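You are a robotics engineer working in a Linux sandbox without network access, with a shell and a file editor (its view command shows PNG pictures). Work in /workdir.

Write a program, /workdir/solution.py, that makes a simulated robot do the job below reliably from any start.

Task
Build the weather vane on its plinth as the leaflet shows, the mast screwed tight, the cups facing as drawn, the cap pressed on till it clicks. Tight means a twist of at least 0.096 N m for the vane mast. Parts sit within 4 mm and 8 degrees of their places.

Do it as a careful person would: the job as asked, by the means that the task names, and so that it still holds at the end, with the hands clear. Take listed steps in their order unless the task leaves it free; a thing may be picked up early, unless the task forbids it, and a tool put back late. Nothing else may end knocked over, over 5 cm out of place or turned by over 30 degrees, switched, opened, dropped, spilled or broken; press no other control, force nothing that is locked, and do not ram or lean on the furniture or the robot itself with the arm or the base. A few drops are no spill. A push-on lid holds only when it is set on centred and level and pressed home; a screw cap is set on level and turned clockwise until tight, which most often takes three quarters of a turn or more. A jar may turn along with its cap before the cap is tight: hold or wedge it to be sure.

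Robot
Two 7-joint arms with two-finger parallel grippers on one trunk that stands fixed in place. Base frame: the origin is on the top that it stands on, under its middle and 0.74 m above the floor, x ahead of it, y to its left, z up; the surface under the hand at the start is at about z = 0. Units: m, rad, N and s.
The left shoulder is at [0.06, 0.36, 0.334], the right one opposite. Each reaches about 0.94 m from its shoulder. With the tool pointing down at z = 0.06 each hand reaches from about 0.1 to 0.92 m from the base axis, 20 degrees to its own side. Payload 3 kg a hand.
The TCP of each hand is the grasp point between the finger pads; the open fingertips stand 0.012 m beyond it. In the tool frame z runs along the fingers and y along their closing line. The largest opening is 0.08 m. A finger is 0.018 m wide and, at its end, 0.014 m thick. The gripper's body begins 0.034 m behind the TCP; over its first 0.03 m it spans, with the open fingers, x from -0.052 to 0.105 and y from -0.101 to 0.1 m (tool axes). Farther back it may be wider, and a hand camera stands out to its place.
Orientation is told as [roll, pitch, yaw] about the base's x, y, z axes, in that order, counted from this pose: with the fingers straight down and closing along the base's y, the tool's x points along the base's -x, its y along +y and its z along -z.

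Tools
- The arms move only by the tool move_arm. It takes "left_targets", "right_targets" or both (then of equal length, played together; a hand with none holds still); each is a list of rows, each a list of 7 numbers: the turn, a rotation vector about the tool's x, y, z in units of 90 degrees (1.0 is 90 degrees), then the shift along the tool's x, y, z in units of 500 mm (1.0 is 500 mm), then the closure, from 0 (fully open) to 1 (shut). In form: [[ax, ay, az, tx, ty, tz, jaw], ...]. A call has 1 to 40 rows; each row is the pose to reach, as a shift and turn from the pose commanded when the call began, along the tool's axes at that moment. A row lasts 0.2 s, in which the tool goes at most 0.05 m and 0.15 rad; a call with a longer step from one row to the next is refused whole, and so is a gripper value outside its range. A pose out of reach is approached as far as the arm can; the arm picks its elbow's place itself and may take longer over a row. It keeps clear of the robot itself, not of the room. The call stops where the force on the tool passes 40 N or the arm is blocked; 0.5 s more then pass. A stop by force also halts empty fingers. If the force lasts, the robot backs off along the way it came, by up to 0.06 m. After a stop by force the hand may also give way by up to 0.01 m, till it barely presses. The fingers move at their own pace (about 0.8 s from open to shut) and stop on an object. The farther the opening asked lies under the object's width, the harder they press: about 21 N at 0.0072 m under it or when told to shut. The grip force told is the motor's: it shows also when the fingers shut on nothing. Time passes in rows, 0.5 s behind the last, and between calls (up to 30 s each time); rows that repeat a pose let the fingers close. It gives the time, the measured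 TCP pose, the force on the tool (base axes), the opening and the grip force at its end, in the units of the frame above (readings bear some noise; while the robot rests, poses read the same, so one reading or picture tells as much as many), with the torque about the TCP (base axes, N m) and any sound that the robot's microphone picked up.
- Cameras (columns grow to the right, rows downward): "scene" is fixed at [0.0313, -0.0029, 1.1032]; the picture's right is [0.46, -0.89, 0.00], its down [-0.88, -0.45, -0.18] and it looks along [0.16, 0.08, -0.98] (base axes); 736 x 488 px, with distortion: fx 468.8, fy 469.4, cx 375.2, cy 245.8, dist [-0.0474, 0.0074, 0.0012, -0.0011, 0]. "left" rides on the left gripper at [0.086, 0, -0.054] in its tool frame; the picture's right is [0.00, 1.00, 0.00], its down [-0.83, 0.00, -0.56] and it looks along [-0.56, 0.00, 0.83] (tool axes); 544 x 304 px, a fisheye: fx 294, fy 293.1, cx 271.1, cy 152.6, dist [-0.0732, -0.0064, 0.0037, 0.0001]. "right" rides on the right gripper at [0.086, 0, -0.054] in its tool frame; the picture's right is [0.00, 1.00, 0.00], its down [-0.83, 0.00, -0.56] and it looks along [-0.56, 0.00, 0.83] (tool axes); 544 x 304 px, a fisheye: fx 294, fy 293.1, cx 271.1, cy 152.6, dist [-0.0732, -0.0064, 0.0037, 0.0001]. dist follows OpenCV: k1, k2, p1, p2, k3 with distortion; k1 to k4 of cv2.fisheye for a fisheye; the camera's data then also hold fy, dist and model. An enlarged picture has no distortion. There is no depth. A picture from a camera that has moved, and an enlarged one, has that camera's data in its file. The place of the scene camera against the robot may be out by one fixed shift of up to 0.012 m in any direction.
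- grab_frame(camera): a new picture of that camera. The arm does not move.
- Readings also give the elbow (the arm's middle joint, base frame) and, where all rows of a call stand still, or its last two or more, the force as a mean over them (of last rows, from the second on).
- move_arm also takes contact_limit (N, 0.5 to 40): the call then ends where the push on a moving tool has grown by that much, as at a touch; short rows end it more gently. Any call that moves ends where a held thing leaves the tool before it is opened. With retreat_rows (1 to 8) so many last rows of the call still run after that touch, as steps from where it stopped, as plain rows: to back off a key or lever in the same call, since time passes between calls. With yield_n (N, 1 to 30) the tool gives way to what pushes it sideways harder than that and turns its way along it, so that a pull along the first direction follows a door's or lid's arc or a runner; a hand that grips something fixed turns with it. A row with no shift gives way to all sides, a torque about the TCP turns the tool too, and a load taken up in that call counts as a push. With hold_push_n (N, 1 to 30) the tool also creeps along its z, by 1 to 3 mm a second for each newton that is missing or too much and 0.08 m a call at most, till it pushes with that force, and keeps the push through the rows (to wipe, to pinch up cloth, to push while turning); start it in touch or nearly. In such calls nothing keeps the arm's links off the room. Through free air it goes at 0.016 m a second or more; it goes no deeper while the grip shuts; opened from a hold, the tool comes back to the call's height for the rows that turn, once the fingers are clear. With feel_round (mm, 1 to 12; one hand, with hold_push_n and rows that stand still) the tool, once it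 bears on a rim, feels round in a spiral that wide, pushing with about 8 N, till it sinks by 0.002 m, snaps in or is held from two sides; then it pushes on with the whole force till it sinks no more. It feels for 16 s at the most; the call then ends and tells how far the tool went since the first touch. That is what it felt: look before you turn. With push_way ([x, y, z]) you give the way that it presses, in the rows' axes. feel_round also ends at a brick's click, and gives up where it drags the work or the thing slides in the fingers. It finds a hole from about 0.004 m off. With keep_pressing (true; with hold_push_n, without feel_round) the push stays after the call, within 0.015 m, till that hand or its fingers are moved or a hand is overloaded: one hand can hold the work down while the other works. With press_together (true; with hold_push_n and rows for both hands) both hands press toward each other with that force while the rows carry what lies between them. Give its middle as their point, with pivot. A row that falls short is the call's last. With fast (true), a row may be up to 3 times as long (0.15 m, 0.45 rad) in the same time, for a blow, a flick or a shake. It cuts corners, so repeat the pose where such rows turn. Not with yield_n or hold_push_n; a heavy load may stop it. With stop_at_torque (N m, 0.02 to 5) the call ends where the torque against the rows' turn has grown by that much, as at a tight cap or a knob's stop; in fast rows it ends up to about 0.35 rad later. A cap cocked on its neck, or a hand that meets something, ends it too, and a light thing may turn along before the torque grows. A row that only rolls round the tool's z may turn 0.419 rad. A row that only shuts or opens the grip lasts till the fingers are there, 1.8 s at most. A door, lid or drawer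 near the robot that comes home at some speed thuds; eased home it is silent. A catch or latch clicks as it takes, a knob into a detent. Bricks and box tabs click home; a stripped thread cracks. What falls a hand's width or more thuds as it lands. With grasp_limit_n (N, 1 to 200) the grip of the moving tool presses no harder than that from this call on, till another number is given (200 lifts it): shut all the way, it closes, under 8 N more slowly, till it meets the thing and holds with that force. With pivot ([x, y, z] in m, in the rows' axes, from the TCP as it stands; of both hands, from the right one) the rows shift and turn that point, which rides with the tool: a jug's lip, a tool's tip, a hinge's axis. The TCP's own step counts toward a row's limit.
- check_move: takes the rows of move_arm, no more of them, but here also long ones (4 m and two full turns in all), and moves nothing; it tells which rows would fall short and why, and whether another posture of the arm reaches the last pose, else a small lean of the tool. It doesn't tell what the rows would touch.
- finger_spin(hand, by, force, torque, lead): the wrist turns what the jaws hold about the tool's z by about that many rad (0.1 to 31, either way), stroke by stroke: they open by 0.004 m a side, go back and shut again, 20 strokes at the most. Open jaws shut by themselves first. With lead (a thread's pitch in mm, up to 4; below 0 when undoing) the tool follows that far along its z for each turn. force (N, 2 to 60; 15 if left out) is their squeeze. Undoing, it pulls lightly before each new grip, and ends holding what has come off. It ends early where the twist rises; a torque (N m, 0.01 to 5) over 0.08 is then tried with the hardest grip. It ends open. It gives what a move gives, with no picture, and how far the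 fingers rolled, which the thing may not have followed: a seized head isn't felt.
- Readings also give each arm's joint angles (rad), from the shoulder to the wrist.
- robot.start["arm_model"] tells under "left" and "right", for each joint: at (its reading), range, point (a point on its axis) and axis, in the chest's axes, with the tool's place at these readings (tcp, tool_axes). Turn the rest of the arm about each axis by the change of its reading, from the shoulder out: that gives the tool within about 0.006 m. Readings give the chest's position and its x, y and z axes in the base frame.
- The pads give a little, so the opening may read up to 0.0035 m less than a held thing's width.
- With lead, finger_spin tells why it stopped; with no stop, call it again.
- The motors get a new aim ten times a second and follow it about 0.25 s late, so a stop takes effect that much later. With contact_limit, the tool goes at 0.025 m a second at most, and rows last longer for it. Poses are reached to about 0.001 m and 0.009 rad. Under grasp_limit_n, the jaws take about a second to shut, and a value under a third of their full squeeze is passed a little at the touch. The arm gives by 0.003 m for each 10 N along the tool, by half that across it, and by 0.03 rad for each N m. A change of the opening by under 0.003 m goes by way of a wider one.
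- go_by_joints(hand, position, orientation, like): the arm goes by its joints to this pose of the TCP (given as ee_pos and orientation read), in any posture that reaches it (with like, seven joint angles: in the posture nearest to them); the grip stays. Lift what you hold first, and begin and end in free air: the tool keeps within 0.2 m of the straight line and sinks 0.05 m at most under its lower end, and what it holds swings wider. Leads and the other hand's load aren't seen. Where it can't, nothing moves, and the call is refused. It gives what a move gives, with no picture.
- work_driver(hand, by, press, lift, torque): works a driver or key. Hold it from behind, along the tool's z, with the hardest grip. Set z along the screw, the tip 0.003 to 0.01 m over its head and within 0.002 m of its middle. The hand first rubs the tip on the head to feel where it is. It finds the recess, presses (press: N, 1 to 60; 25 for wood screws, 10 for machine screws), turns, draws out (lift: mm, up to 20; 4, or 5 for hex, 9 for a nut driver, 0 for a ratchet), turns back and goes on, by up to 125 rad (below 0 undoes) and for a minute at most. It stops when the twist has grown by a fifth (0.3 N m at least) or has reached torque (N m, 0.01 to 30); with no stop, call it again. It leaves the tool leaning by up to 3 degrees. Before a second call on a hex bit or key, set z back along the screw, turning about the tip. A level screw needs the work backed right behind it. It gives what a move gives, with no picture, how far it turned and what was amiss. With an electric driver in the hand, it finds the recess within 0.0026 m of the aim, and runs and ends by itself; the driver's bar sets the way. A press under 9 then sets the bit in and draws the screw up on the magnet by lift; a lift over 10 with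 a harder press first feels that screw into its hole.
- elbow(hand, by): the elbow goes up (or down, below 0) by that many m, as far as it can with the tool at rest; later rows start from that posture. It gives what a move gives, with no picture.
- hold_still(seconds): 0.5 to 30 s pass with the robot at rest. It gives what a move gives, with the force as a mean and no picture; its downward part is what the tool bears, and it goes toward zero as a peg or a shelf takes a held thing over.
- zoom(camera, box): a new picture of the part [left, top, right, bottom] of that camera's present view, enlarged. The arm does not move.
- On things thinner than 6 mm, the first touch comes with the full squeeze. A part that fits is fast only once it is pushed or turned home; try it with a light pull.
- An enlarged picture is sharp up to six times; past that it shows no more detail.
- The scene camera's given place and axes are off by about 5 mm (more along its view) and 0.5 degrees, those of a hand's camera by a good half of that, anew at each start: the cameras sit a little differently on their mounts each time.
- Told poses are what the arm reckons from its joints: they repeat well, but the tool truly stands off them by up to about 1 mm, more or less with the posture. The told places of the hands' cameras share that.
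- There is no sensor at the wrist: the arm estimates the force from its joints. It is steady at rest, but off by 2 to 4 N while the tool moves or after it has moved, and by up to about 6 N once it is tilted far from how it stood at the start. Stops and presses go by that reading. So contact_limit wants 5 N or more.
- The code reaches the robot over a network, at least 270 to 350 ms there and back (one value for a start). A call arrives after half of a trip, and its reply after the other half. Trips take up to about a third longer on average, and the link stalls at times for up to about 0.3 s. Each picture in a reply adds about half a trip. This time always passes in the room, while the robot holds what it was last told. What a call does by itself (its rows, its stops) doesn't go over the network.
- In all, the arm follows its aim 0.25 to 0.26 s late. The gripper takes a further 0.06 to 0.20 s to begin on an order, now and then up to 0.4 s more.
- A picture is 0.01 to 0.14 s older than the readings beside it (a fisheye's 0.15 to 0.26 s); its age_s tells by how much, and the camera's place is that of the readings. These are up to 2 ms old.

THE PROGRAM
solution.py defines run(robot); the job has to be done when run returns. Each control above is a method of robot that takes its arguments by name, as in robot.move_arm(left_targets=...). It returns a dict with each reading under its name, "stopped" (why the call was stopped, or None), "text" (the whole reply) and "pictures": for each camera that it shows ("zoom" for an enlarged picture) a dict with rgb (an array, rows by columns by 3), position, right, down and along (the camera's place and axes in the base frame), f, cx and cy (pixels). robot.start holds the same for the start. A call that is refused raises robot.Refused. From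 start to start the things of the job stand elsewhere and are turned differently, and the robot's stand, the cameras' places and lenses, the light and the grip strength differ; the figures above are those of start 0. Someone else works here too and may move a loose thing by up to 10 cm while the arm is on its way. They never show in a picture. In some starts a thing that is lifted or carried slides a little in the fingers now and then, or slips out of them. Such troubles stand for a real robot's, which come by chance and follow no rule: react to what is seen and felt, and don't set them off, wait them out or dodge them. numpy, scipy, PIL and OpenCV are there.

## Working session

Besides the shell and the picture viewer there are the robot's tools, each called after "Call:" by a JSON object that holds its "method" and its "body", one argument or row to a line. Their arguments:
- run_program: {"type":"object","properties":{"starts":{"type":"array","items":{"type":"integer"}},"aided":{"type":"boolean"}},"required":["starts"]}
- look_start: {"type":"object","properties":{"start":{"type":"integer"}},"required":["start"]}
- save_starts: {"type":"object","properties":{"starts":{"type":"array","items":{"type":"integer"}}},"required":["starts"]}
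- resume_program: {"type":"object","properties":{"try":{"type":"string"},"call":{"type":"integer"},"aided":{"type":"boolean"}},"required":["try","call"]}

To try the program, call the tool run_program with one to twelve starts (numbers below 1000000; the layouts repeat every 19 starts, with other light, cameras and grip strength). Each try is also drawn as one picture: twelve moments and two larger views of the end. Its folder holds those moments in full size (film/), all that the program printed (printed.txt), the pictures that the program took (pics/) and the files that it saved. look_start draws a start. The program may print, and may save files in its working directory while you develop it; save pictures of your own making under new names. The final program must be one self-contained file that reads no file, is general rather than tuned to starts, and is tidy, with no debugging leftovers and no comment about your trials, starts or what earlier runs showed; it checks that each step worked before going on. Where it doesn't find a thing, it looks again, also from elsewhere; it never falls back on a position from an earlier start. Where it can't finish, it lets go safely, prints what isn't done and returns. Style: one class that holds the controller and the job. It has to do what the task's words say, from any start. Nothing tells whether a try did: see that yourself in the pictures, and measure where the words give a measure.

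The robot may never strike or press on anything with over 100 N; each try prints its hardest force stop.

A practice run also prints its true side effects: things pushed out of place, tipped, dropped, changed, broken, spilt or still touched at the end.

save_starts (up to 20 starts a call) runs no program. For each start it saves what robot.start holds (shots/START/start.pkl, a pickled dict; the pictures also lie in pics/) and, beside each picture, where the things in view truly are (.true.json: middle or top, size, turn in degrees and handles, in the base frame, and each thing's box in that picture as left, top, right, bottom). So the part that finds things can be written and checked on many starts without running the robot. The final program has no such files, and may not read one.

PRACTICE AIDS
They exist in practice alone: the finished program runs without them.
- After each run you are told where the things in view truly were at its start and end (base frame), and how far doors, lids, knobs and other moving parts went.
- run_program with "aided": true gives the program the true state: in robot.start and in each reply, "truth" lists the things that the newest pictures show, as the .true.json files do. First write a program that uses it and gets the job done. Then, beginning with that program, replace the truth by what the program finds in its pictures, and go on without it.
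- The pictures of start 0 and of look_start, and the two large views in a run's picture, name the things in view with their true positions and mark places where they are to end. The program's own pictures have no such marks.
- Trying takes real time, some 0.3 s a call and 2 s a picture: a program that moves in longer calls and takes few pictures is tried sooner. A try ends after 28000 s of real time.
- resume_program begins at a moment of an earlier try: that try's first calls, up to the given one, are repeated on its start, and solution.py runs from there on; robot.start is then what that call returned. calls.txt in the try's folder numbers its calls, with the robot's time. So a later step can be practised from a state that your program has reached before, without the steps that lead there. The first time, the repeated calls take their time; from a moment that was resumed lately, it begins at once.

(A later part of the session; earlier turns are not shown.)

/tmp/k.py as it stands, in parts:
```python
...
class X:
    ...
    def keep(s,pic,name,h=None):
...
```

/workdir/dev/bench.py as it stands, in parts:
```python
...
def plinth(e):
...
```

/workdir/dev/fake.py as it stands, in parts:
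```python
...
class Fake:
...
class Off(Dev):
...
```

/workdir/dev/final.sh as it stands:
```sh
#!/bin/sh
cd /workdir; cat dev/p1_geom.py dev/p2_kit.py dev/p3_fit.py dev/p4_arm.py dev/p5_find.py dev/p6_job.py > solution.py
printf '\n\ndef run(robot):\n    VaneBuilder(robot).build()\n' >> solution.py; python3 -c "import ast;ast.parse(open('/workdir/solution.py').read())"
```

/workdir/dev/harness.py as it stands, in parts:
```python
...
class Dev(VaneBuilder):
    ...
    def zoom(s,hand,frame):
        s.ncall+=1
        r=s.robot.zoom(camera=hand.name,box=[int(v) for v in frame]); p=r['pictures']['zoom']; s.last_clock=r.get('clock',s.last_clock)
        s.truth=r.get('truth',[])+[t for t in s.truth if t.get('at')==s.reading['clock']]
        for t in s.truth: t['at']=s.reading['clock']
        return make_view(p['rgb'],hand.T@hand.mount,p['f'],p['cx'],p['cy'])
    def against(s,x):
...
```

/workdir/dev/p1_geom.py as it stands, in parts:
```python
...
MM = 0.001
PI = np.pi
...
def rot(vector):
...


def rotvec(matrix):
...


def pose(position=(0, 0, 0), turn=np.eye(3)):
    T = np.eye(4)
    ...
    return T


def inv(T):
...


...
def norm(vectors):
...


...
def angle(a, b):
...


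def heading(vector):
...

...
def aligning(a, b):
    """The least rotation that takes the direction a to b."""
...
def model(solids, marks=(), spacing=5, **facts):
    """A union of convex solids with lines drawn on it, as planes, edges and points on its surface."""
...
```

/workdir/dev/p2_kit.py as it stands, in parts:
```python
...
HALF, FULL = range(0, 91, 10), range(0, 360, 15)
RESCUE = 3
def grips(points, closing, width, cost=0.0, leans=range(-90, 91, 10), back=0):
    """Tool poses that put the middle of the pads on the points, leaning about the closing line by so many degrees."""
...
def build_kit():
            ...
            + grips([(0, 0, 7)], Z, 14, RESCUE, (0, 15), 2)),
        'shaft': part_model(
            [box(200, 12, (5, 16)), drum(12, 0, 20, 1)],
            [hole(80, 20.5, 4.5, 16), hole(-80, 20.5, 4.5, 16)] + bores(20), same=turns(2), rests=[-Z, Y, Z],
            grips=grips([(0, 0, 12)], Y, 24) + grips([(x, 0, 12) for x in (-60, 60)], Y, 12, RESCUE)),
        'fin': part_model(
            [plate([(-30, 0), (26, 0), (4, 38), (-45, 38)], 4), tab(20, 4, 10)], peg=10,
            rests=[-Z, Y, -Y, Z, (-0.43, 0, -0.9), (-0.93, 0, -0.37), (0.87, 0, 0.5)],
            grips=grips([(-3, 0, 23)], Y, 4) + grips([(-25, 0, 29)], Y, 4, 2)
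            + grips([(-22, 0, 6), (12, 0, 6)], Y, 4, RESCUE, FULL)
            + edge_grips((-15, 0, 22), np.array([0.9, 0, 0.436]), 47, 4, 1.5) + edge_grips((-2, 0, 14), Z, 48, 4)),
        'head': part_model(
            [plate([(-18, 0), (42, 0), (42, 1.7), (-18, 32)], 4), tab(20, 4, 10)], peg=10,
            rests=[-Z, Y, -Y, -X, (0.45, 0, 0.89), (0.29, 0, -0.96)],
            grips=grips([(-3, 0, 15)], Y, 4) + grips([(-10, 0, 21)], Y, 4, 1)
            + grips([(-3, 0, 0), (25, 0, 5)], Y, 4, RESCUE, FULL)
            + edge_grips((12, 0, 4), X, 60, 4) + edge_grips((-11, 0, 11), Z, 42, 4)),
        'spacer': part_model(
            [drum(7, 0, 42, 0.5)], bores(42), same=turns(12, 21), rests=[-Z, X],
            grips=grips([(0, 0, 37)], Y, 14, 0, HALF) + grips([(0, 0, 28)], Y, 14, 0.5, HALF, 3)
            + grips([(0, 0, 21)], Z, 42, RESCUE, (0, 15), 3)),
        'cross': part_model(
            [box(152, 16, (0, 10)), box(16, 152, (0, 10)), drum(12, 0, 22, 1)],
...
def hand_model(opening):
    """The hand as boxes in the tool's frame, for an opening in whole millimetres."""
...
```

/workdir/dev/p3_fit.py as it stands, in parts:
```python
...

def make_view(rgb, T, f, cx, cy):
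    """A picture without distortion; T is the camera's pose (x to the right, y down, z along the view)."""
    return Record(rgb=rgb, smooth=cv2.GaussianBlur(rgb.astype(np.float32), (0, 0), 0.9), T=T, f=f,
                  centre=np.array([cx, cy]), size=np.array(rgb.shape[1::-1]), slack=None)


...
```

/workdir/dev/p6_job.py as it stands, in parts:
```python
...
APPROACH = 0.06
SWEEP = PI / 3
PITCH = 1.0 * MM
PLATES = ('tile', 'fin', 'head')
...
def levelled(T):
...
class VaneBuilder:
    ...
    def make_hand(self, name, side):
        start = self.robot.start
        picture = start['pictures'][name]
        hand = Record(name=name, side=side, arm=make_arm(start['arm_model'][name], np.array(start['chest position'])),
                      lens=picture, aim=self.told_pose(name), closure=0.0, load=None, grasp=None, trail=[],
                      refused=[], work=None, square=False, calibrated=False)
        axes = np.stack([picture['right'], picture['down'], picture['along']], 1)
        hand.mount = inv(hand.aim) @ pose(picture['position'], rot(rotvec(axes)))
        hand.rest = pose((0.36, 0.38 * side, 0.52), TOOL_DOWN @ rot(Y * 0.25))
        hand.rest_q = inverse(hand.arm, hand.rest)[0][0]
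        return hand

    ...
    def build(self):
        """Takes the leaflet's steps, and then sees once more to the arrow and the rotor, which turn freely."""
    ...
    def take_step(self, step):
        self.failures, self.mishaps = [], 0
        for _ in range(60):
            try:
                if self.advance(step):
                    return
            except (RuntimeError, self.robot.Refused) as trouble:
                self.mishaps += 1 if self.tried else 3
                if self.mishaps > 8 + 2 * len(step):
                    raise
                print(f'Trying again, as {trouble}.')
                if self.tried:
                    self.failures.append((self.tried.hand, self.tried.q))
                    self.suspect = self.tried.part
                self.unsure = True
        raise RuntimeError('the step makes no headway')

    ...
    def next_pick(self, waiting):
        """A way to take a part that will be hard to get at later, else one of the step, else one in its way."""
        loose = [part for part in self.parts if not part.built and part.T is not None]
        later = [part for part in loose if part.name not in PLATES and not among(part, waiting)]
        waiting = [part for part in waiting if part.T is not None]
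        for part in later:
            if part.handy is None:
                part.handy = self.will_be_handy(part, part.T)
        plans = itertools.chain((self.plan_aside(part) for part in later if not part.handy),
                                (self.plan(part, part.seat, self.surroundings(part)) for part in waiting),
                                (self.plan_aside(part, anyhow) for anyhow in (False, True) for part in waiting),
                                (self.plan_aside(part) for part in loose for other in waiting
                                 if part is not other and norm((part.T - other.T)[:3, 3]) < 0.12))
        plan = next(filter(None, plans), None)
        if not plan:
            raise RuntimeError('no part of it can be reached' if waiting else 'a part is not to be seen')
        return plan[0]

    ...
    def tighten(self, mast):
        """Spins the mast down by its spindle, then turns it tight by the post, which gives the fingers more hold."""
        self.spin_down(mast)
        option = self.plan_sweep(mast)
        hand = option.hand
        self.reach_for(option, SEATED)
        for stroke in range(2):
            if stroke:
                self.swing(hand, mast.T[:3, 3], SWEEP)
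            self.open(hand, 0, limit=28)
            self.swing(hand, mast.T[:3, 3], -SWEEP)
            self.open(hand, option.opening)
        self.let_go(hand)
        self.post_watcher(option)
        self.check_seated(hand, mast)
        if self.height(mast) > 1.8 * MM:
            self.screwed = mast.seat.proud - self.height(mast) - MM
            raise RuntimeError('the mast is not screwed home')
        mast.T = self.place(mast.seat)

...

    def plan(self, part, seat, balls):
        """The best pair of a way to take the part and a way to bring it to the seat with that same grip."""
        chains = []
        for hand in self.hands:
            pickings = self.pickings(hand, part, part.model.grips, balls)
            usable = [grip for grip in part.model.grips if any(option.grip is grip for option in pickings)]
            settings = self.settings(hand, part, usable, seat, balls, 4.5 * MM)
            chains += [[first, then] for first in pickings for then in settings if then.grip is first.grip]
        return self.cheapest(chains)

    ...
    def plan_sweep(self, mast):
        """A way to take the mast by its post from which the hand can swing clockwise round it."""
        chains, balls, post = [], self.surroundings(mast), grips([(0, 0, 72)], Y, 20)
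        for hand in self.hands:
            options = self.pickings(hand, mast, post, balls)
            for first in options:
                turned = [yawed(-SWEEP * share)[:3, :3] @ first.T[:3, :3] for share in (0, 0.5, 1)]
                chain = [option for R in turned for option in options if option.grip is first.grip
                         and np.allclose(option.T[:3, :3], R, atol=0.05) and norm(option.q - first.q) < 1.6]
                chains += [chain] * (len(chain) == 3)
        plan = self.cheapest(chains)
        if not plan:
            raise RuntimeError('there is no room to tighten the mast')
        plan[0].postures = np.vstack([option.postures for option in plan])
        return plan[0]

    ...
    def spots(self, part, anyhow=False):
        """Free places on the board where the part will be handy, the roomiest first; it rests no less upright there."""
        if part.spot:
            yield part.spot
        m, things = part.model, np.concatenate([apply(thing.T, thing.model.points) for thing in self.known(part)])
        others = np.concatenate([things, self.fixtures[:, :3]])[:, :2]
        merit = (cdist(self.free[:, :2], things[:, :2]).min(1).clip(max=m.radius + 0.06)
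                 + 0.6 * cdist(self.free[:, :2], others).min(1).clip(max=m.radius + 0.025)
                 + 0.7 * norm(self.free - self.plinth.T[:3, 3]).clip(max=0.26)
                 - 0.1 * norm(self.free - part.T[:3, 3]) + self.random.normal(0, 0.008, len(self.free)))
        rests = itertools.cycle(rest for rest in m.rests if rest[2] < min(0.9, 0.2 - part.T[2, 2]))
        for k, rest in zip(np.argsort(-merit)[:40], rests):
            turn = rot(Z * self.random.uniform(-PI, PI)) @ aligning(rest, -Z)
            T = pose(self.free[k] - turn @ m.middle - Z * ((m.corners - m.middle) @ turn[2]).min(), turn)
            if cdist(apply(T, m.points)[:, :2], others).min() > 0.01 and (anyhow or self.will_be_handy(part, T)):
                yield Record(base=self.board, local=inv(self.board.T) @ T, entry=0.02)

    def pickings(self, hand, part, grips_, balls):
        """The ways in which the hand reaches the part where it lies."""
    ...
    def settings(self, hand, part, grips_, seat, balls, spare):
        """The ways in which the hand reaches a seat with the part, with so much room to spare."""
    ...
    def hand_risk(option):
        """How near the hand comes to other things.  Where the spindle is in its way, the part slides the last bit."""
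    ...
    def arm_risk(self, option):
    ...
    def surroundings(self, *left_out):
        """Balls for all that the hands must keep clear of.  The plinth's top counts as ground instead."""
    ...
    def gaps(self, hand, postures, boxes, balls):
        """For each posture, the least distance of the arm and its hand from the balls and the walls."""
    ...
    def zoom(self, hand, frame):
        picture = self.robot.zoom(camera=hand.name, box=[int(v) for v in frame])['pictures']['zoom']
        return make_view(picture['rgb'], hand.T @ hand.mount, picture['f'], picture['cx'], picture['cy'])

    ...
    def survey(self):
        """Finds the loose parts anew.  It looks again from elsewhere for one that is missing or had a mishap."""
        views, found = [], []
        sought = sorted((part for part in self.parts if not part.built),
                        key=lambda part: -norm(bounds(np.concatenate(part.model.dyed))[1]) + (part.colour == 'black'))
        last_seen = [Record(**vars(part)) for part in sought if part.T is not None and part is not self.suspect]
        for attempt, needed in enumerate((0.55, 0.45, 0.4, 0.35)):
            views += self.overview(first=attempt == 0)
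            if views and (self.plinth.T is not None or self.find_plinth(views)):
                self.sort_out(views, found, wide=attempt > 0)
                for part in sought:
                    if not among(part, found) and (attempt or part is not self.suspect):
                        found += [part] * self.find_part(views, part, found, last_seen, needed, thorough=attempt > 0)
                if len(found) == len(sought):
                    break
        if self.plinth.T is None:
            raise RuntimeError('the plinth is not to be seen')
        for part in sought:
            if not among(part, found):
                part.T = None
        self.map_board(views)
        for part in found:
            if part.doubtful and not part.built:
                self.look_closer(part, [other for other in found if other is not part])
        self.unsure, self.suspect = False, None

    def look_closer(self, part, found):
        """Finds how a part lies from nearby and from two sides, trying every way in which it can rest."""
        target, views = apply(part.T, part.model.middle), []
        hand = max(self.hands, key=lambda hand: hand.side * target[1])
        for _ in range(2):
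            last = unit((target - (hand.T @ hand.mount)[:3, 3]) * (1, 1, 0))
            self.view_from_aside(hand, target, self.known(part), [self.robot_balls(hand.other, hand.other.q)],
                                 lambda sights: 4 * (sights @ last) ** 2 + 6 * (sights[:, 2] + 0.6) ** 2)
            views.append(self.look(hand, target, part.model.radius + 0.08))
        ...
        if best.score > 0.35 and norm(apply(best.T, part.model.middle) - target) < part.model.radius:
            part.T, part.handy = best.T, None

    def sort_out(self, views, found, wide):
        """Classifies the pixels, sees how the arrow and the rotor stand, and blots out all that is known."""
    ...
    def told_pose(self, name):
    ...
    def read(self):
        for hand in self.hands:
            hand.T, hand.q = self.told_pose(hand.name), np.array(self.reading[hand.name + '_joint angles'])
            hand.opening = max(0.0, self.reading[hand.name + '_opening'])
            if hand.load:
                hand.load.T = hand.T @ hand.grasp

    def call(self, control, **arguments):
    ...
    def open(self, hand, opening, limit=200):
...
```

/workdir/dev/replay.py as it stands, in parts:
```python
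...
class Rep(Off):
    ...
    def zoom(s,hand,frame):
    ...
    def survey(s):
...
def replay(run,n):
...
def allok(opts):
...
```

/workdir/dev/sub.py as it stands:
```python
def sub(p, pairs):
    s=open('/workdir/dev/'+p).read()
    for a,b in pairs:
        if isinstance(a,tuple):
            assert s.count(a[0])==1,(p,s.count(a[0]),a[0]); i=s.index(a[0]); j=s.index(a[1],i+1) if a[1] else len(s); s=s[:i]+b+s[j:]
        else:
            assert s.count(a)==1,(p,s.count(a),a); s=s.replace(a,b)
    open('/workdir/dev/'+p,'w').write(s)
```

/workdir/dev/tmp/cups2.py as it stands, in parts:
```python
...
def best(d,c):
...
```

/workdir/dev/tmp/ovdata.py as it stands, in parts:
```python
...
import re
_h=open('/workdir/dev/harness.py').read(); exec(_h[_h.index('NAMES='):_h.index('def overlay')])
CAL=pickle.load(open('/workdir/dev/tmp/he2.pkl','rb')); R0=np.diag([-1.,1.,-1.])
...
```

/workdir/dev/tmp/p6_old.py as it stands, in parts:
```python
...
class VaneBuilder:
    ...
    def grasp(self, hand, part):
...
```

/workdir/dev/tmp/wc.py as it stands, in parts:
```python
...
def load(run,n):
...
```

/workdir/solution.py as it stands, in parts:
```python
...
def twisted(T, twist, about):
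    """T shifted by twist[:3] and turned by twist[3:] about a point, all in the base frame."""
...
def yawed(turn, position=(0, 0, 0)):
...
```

```bash
cd /workdir && python3 - <<'EOF'
exec(open('/workdir/dev/sub.py').read())
sub('p6_job.py',[
('SWEEP = PI / 3\n','SWEEP = PI / 6\n'),
('for stroke in range(2):','for stroke in range(4):'),
('''        chains, balls, post = [], self.surroundings(mast), grips([(0, 0, 72)], Y, 20)
''','''        chains, balls = [], self.surroundings(mast)
        post = [grip for turn in (0, SWEEP / 2) for grip in grips([(0, 0, 72)], rot(Z * turn) @ Y, 20, leans=HALF)]
'''),
('''                chain = [option for R in turned for option in options if option.grip is first.grip
                         and np.allclose(option.T[:3, :3], R, atol=0.05) and norm(option.q - first.q) < 1.6]
''','''                chain = [option for R in turned for option in options
                         if np.abs(option.T[:3, :3] - R).max() < 0.05 and norm(option.q - first.q) < 1.0]
'''),
('''        self.failures, self.mishaps = [], 0
        for _ in range(60):
''','''        self.failures, self.mishaps = [], 0
        self.unsure |= any(part.T is None or part.doubtful for part in self.parts if not part.built)
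        for _ in range(60):
'''),
('''        last_seen = [Record(**vars(part)) for part in sought if part.T is not None and part is not self.suspect]
''','''        last_seen = [Record(**vars(part)) for part in sought
                     if part.T is not None and not part.doubtful and part is not self.suspect]
'''),
('''            part.T, part.handy = best.T, None

''','''            part.T, part.handy, part.doubtful = best.T, None, False

'''),
('''        for k, rest in zip(np.argsort(-merit)[:40], rests):
            turn = rot(Z * self.random.uniform(-PI, PI)) @ aligning(rest, -Z)
            T = pose(self.free[k] - turn @ m.middle - Z * ((m.corners - m.middle) @ turn[2]).min(), turn)
''','''        for rest in itertools.islice(rests, min(40, len(self.free))):
            place, turn = self.free[merit.argmax()], rot(Z * self.random.uniform(-PI, PI)) @ aligning(rest, -Z)
            merit -= 0.02 * np.exp(-norm(self.free - place) / 0.04)
            T = pose(place - turn @ m.middle - Z * ((m.corners - m.middle) @ turn[2]).min(), turn)
'''),
('''        axes = np.stack([picture['right'], picture['down'], picture['along']], 1)
        hand.mount = inv(hand.aim) @ pose(picture['position'], rot(rotvec(axes)))
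''','''        hand.mount = hand.told_mount = inv(hand.aim) @ camera_pose(picture)
'''),
('''        picture = self.robot.zoom(camera=hand.name, box=[int(v) for v in frame])['pictures']['zoom']
        return''','''        """An enlarged picture.  The camera's pose in it is later, and so more settled, than the last reading."""
        picture = self.robot.zoom(camera=hand.name, box=[int(v) for v in frame])['pictures']['zoom']
        self.locate(hand, camera_pose(picture) @ inv(hand.told_mount))
        return'''),
('''            hand.T, hand.q = self.told_pose(hand.name), np.array(self.reading[hand.name + '_joint angles'])
            hand.opening = max(0.0, self.reading[hand.name + '_opening'])
            if hand.load:
                hand.load.T = hand.T @ hand.grasp
''','''            hand.q = np.array(self.reading[hand.name + '_joint angles'])
            hand.opening = max(0.0, self.reading[hand.name + '_opening'])
            self.locate(hand, self.told_pose(hand.name))

    @staticmethod
    def locate(hand, T):
        hand.T = T
        if hand.load:
            hand.load.T = T @ hand.grasp
'''),
])
sub('p3_fit.py',[('''def make_view(rgb''','''def camera_pose(picture):
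    return pose(picture['position'], rot(rotvec(np.stack([picture['right'], picture['down'], picture['along']], 1))))


def make_view(rgb''')])
s=open('/workdir/dev/harness.py').read()
s=s.replace("        return make_view(p['rgb'],hand.T@hand.mount","        s.locate(hand,camera_pose(p)@inv(hand.told_mount))\n        return make_view(p['rgb'],hand.T@hand.mount")
open('/workdir/dev/harness.py','w').write(s)
EOF
cat > dev/tmp/audit.py <<'EOF'
exec(open('/workdir/dev/replay.py').read())
class A(Off):
    def go_to(s,o): s.robot.width=o.grip.width; Dev.go_to(s,o)
    def pick(s,o):
        p=o.part; balls=s.surroundings(p); n=[]
        if not p.spot:
            for h in s.hands:
                pk=allok(s.pickings(h,p,p.model.grips,balls)); us=[g for g in p.model.grips if any(x.grip is g for x in pk)]
                st=allok(s.settings(h,p,us,p.seat,balls,4.5*MM)); gs={id(x.grip) for x in st}
                n.append(f"{sum(id(x.grip) in gs for x in pk)}/{len(st)}")
        print(f"{p.name}{'*' if p.spot else ''} {'+'.join(n)}",end=' | ',flush=True); super().pick(o)
    def best_way(s,parts,g,roll=0):
        print(f"[{parts[0].name} {[len([o for p in parts for o in allok(s.pickings(h,p,g(p),s.surroundings(p)))]) for h in s.hands]}]",end=' '); return super().best_way(parts,g,roll)
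    def true_up(s,*parts): s.best_way(parts,lambda part:[grip for grip in part.model.grips if grip.cost<RESCUE])
os.chdir('/tmp')
for n in map(int,sys.argv[1:]):
    print('start',n,end=': '); d=A(Fake(n)); d.c0=0; d.build()
EOF
(OMP_NUM_THREADS=1 timeout 560 python3 dev/tmp/audit.py 0 1 5 >/tmp/a1.txt 2>&1 &) ; OMP_NUM_THREADS=1 timeout 560 python3 dev/tmp/audit.py 2 9 8 2>&1 | tail -22; sleep 10; cat /tmp/a1.txt
```

```text
start 2: cup*  | cup*  | cup*  | cap*  | mast 28/36+38/44 | [mast [18, 20]] tile 4/8+4/4 | tile 4/6+4/6 | tile 4/4+0/0 | tile 2/2+6/6 | bead 30/128+14/60 | fin*  | shaft*  | shaft 4/4+0/0 | fin 0/0+6/6 | head 0/0+3/3 | [fin [19, 32]] spacer 4/27+4/29 | cross 26/38+20/28 | cup 13/13+4/4 | cup 9/9+7/7 | cup 9/9+12/12 | cup 9/9+2/2 | [cup [132, 126]] cap 24/85+32/111 | [cap [18, 20]] [fin [0, 1]] [cup [132, 126]] The weather vane is built.
start 9: cup*  | cap*  | mast 20/24+26/36 | [mast [20, 18]] tile 2/2+2/4 | tile 2/2+2/2 | tile 2/2+2/2 | tile 2/4+6/8 | bead 32/139+14/54 | shaft 10/10+6/6 | fin 7/7+5/5 | head 0/0+2/2 | [fin [25, 16]] spacer 9/40+10/45 | cross 24/32+56/62 | cup 4/4+9/9 | cup 4/4+11/11 | cup 0/0+1/1 | cup 4/4+1/1 | [cup [128, 134]] cap 18/60+27/90 | [cap [20, 18]] [fin [2, 4]] [cup [128, 134]] The weather vane is built.
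start 8: cup*  | mast 20/28+30/44 | [mast [20, 20]] cap*  | tile 6/10+6/10 | tile 2/4+2/4 | tile 4/4+2/2 | tile 2/4+6/8 | bead 12/76+10/58 | shaft 8/8+4/4 | fin 2/2+3/3 | head 0/0+2/2 | [fin [20, 18]] spacer 3/20+3/18 | cross 30/40+40/66 | cup 5/5+5/5 | cup 2/2+4/4 | cup 1/1+0/0 | cup 13/13+2/2 | [cup [135, 137]] cap 45/115+74/116 | [cap [20, 20]] [fin [0, 2]] [cup [135, 137]] The weather vane is built.
start 0: cup*  | cap*  | mast 28/38+36/36 | [mast [18, 20]] tile 2/2+0/0 | tile 2/4+6/8 | tile 2/2+0/0 | tile*  | tile 6/8+4/4 | bead 28/126+14/60 | shaft 10/8+0/0 | fin 1/1+0/0 | head 0/0+3/3 | [fin [17, 29]] spacer 12/62+9/40 | cross 52/54+64/72 | cup 15/15+12/12 | cup 8/8+1/1 | cup 8/8+1/1 | cup 0/0+1/1 | [cup [131, 115]] cap 116/99+31/73 | [cap [18, 20]] [fin [0, 0]] Trying again, as the fin is out of reach.
[fin [0, 0]] Trying again, as the fin is out of reach.
[fin [0, 0]] Trying again, as the fin is out of reach.
[fin [0, 0]] Trying again, as the fin is out of reach.
[fin [0, 0]] Stopped, as the fin is out of reach.
Not done: fin, head, cup.
start 1: cup*  | cup*  | cup*  | mast 22/22+30/42 | [mast [20, 18]] cap*  | tile 2/4+2/4 | tile 0/0+2/2 | tile 2/4+2/2 | tile*  | tile 2/2+6/8 | bead 36/158+16/66 | shaft 10/10+6/6 | fin 13/13+7/7 | head 0/0+1/1 | [fin [31, 15]] spacer 15/60+18/79 | cross 2/6+38/52 | cup 0/0+6/6 | cup 1/1+4/4 | cup 2/2+2/2 | cup 8/8+8/8 | [cup [113, 128]] cap 8/40+19/95 | [cap [20, 18]] [fin [11, 5]] [cup [113, 128]] The weather vane is built.
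start 5: cup*  | cap*  | mast 24/36+40/50 | [mast [20, 20]] tile 6/12+6/12 | tile 2/4+2/4 | tile 4/4+2/2 | tile 2/4+6/8 | bead 30/136+14/58 | shaft 8/8+4/4 | fin 2/2+3/3 | head 0/0+2/2 | [fin [20, 18]] spacer 4/29+4/27 | cross 28/32+38/62 | cup 5/5+0/0 | cup 10/10+6/6 | cup 0/0+2/2 | cup 5/5+0/0 | [cup [135, 137]] cap 21/91+24/84 | [cap [20, 20]] [fin [0, 2]] [cup [135, 137]] The weather vane is built.
```

```bash
cd /workdir && cat > dev/tmp/why.py <<'EOF'
exec(open('/workdir/dev/replay.py').read())
os.chdir('/tmp')
def why(d,p,kind):
    balls=d.surroundings(p)
    for h in d.hands:
        got=[]; keep=d.in_reach
        d.in_reach=lambda hand,part,options,b:(got.extend(options),keep(hand,part,options,b))[1]
        gs=[g for g in p.model.grips if g.cost<RESCUE and not g.flat]
        d.settings(h,p,gs,p.seat,balls,4.5*MM) if kind=='set' else d.pickings(h,p,gs,balls); d.in_reach=keep; out=[]
        for o in got:
            hr=d.hand_risk(o)
            if not np.isfinite(hr): continue
            lean=np.degrees(angle(o.T[:3,2],-Z)); gi=[k for k,g in enumerate(p.model.grips) if g is o.grip][0]//38
            s=f"g{gi}t{lean:.0f}h{np.degrees(heading(o.T[:3,2])) if lean>1 else 0:.0f}c{np.degrees(heading(o.T[:3,0])):.0f}:"
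            if not np.isfinite(o.cost): 
                room=np.minimum(o.q-h.arm.low,h.arm.high-o.q)-(0.2,0.2,0.2,0.07,0.2,0.15,0.4); s+=f"IK{room.argmin()+1}" if room.min()<0 else 'IK?'
            else:
                d.arm_risk(o); s+=f"{'OK' if np.isfinite(d.arm_risk(o)) else 'arm'}{d.gaps(h,o.postures,hand_model(round(o.opening/MM)).boxes,o.balls).min()/MM:.0f}/{o.cost+hr:.1f}"
            out.append(s)
        print(' ',p.name,kind,h.name,' '.join(out))
for n in map(int,sys.argv[1:]):
    d=Off(Fake(n)); d.c0=0; d.survey(); print('start',n)
    for p in d.parts:
        if p.name=='head': why(d,p,'pick'); why(d,p,'set')
        p.T=d.place(p.seat); p.built=True
        if p.name=='head': break
EOF
OMP_NUM_THREADS=1 python3 dev/tmp/why.py 1 8
```

```text
start 1
  head pick left g0t60h-90c-90:OK5/1.2 g0t50h-90c-90:OK14/1.1 g0t40h-90c-90:OK14/1.1 g0t30h-90c90:OK9/1.3 g0t30h-90c-90:OK13/1.0 g0t20h-90c90:OK11/1.2 g0t20h-90c-90:OK11/1.1 g0t10h-90c90:OK11/1.2 g0t10h-90c-90:IK? g0t0h0c90:OK10/0.4 g0t0h0c-90:IK7 g0t10h90c90:OK9/0.4 g0t10h90c-90:IK7 g1t70h-90c-90:OK3/3.9 g1t60h-90c-90:OK11/2.2 g1t50h-90c-90:OK14/2.1 g1t40h-90c-90:OK13/2.0 g1t30h-90c90:OK12/2.1 g1t30h-90c-90:OK12/2.0 g1t20h-90c90:OK12/2.2 g1t20h-90c-90:OK12/2.1 g1t10h-90c90:OK13/2.2 g1t10h-90c-90:IK? g1t0h0c90:OK14/1.4 g1t0h0c-90:IK7 g1t10h90c90:OK12/1.3 g1t10h90c-90:IK7
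  head pick right g0t60h-90c-90:OK5/1.2 g0t50h-90c-90:OK14/0.8 g0t40h-90c-90:OK14/0.6 g0t30h-90c90:IK7 g0t30h-90c-90:OK13/0.4 g0t20h-90c90:IK7 g0t20h-90c-90:OK11/0.3 g0t10h-90c90:IK7 g0t10h-90c-90:OK11/0.3 g0t0h0c90:IK7 g0t0h0c-90:arm1/0.3 g0t10h90c90:IK7 g0t10h90c-90:arm-12/0.5 g1t70h-90c-90:IK2 g1t60h-90c-90:OK11/2.4 g1t50h-90c-90:OK14/1.8 g1t40h-90c-90:OK13/1.6 g1t30h-90c90:IK7 g1t30h-90c-90:OK12/1.4 g1t20h-90c90:IK7 g1t20h-90c-90:OK12/1.3 g1t10h-90c90:IK7 g1t10h-90c-90:OK13/1.3 g1t0h0c90:IK7 g1t0h0c-90:OK8/1.3 g1t10h90c90:IK7 g1t10h90c-90:arm-6/1.4
  head set left g0t10h-90c-90:IK7 g0t0h0c-90:IK7 g0t10h90c-90:IK7 g0t20h90c90:OK6/1.2 g0t20h90c-90:IK7 g0t30h90c90:OK5/1.5 g0t30h90c-90:IK7 g1t0h0c-90:IK7 g1t10h90c-90:IK7 g1t20h90c90:OK6/0.6 g1t20h90c-90:IK7 g1t30h90c90:OK7/0.8 g1t30h90c-90:IK7 g1t40h90c90:OK6/1.0 g1t40h90c-90:IK7 g1t50h90c90:arm-7/1.2 g1t50h90c-90:IK7 g1t60h90c90:arm-28/2.1 g1t60h90c-90:IK7 g1t70h90c90:IK? g1t70h90c-90:IK7 g1t80h90c-90:IK7
  head set right g0t10h-90c-90:OK5/1.5 g0t0h0c-90:IK4 g0t10h90c-90:IK4 g0t20h90c90:IK4 g0t20h90c-90:IK4 g0t30h90c90:IK4 g0t30h90c-90:IK4 g1t0h0c-90:IK4 g1t10h90c-90:IK4 g1t20h90c90:IK4 g1t20h90c-90:IK4 g1t30h90c90:IK4 g1t30h90c-90:IK4 g1t40h90c90:IK4 g1t40h90c-90:IK4 g1t50h90c90:IK4 g1t50h90c-90:IK4 g1t60h90c90:IK4 g1t60h90c-90:IK4 g1t70h90c90:IK4 g1t70h90c-90:IK4 g1t80h90c-90:IK4
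start 8
  head pick left g0t60h-90c-90:OK5/1.1 g0t50h-90c-90:OK14/1.0 g0t40h-90c-90:OK14/1.0 g0t30h-90c90:OK9/1.3 g0t30h-90c-90:OK13/1.0 g0t20h-90c90:OK11/1.3 g0t20h-90c-90:OK11/1.2 g0t10h-90c90:IK? g0t10h-90c-90:IK? g0t0h0c90:OK10/1.1 g0t0h0c-90:IK7 g0t10h90c90:OK9/0.6 g0t10h90c-90:IK7 g1t70h-90c-90:OK3/3.7 g1t60h-90c-90:OK11/2.0 g1t50h-90c-90:OK14/1.9 g1t40h-90c-90:OK13/2.0 g1t30h-90c90:OK12/2.3 g1t30h-90c-90:OK12/2.1 g1t20h-90c90:OK12/2.4 g1t20h-90c-90:OK12/2.3 g1t10h-90c90:IK? g1t10h-90c-90:IK? g1t0h0c90:OK14/2.2 g1t0h0c-90:IK7 g1t10h90c90:OK12/1.5 g1t10h90c-90:IK7
  head pick right g0t60h-90c-90:IK2 g0t50h-90c-90:IK2 g0t40h-90c-90:OK14/2.0 g0t30h-90c90:IK7 g0t30h-90c-90:OK13/0.9 g0t20h-90c90:IK7 g0t20h-90c-90:OK11/0.7 g0t10h-90c90:IK7 g0t10h-90c-90:OK11/0.6 g0t0h0c90:IK7 g0t0h0c-90:arm2/0.6 g0t10h90c90:IK7 g0t10h90c-90:arm-14/0.7 g1t70h-90c-90:IK2 g1t60h-90c-90:IK2 g1t50h-90c-90:IK? g1t40h-90c-90:IK? g1t30h-90c90:IK7 g1t30h-90c-90:OK12/1.9 g1t20h-90c90:IK7 g1t20h-90c-90:OK12/1.7 g1t10h-90c90:IK7 g1t10h-90c-90:OK13/1.6 g1t0h0c90:IK7 g1t0h0c-90:OK8/1.6 g1t10h90c90:IK7 g1t10h90c-90:arm-8/1.6
  head set left g0t10h-90c-90:IK7 g0t0h0c-90:IK7 g0t10h90c-90:IK7 g0t20h90c90:OK6/0.8 g0t20h90c-90:IK7 g0t30h90c90:OK5/1.1 g0t30h90c-90:IK7 g1t0h0c-90:IK7 g1t10h90c-90:IK7 g1t20h90c90:OK10/0.3 g1t20h90c-90:IK7 g1t30h90c90:OK9/0.4 g1t30h90c-90:IK7 g1t40h90c90:OK9/0.6 g1t40h90c-90:IK7 g1t50h90c90:OK9/0.7 g1t50h90c-90:IK7 g1t60h90c90:OK8/0.9 g1t60h90c-90:IK7 g1t70h90c90:arm-3/1.0 g1t70h90c-90:IK7 g1t80h90c-90:IK7
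  head set right g0t10h-90c-90:OK5/0.7 g0t0h0c-90:OK6/0.6 g0t10h90c-90:OK6/1.1 g0t20h90c90:IK7 g0t20h90c-90:OK6/1.8 g0t30h90c90:arm5/2.4 g0t30h90c-90:arm5/2.3 g1t0h0c-90:OK12/0.1 g1t10h90c-90:OK11/0.5 g1t20h90c90:IK7 g1t20h90c-90:OK10/1.2 g1t30h90c90:arm9/1.8 g1t30h90c-90:arm9/1.6 g1t40h90c90:arm9/1.7 g1t40h90c-90:arm9/1.8 g1t50h90c90:arm9/1.9 g1t50h90c-90:arm9/2.0 g1t60h90c90:arm9/2.1 g1t60h90c-90:arm9/2.3 g1t70h90c90:IK? g1t70h90c-90:IK? g1t80h90c-90:IK?
```

```bash
cd /workdir && python3 - <<'EOF'
exec(open('/workdir/dev/sub.py').read())
sub('p6_job.py',[
('''                                (self.plan(part, part.seat, self.surroundings(part)) for part in waiting),
''','''                                (self.plan(part, part.seat, self.surroundings(part), spare)
                                 for spare in (4.5 * MM, 2.5 * MM) for part in waiting),
'''),
('def plan(self, part, seat, balls):','def plan(self, part, seat, balls, spare=4.5 * MM):'),
('settings = self.settings(hand, part, usable, seat, balls, 4.5 * MM)','settings = self.settings(hand, part, usable, seat, balls, spare)'),
])
sub('p2_kit.py',[
("grips=grips([(-3, 0, 23)], Y, 4) + grips([(-25, 0, 29)], Y, 4, 2)","grips=grips([(-3, 0, 23)], Y, 4) + grips([(-9, 0, 27)], Y, 4, 0.6) + grips([(-25, 0, 29)], Y, 4, 2)"),
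("grips=grips([(-3, 0, 15)], Y, 4) + grips([(-10, 0, 21)], Y, 4, 1)","grips=grips([(-3, 0, 15)], Y, 4) + grips([(-7, 0, 18)], Y, 4, 0.4) + grips([(-10, 0, 21)], Y, 4, 1)"),
])
EOF
cat > dev/tmp/mc.py <<'EOF'
exec(open('/workdir/dev/replay.py').read())
class A(Off):
    def survey(s):
        first=s.plinth.T is None; super().survey()
        if first:
            j=lambda T,a,b:twisted(T,rnd.normal(0,[a*MM,a*MM,0.5*MM,0.002,0.002,b]),T[:3,3])
            s.plinth.T=levelled(j(s.plinth.T,0.8,0.003))
            for p in s.parts: p.T=j(p.T,0.8,0.01)
    def go_to(s,o): s.robot.width=o.grip.width; Dev.go_to(s,o)
    def inspect(s,h,p,lee):
        if h.load is p and not hasattr(p,'j'): p.j=1; h.grasp=h.grasp@pose(rnd.normal(0,0.5*MM,3),rot(rnd.normal(0,0.01,3)))
        return True
    def set_aside(s,h,sp): print(h.load.name+('*' if h.load.spot else '!'),end=' ',flush=True); super().set_aside(h,sp)
    def check_seated(s,h,p,proud=0):
        super().check_seated(h,p,proud)
        if p.spins: p.T=p.T@pose(turn=rot(rnd.normal(0,[0.01,0.01,0.005])))
        if p.name=='mast': p.T=p.T@yawed(rnd.uniform(-.3,.3))
os.makedirs('/tmp/mc',exist_ok=True); os.chdir('/tmp/mc')
for n in map(int,sys.argv[1:]):
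    rnd=np.random.default_rng(); print('start',n,end=': '); d=A(Fake(n)); d.random=rnd; d.c0=0
    try: d.build()
    except Exception as e: print('CRASH',repr(e))
    sys.stdout.flush()
EOF
sh dev/final.sh; awk 'length>120' solution.py | wc -l; (OMP_NUM_THREADS=1 nohup nice python3 dev/tmp/mc.py $(seq 0 18) $(seq 0 18) >/tmp/mc1.txt 2>&1 &); sleep 100; cat /tmp/mc1.txt
```

```text
0
start 0: cup* cap* The weather vane is built.
```

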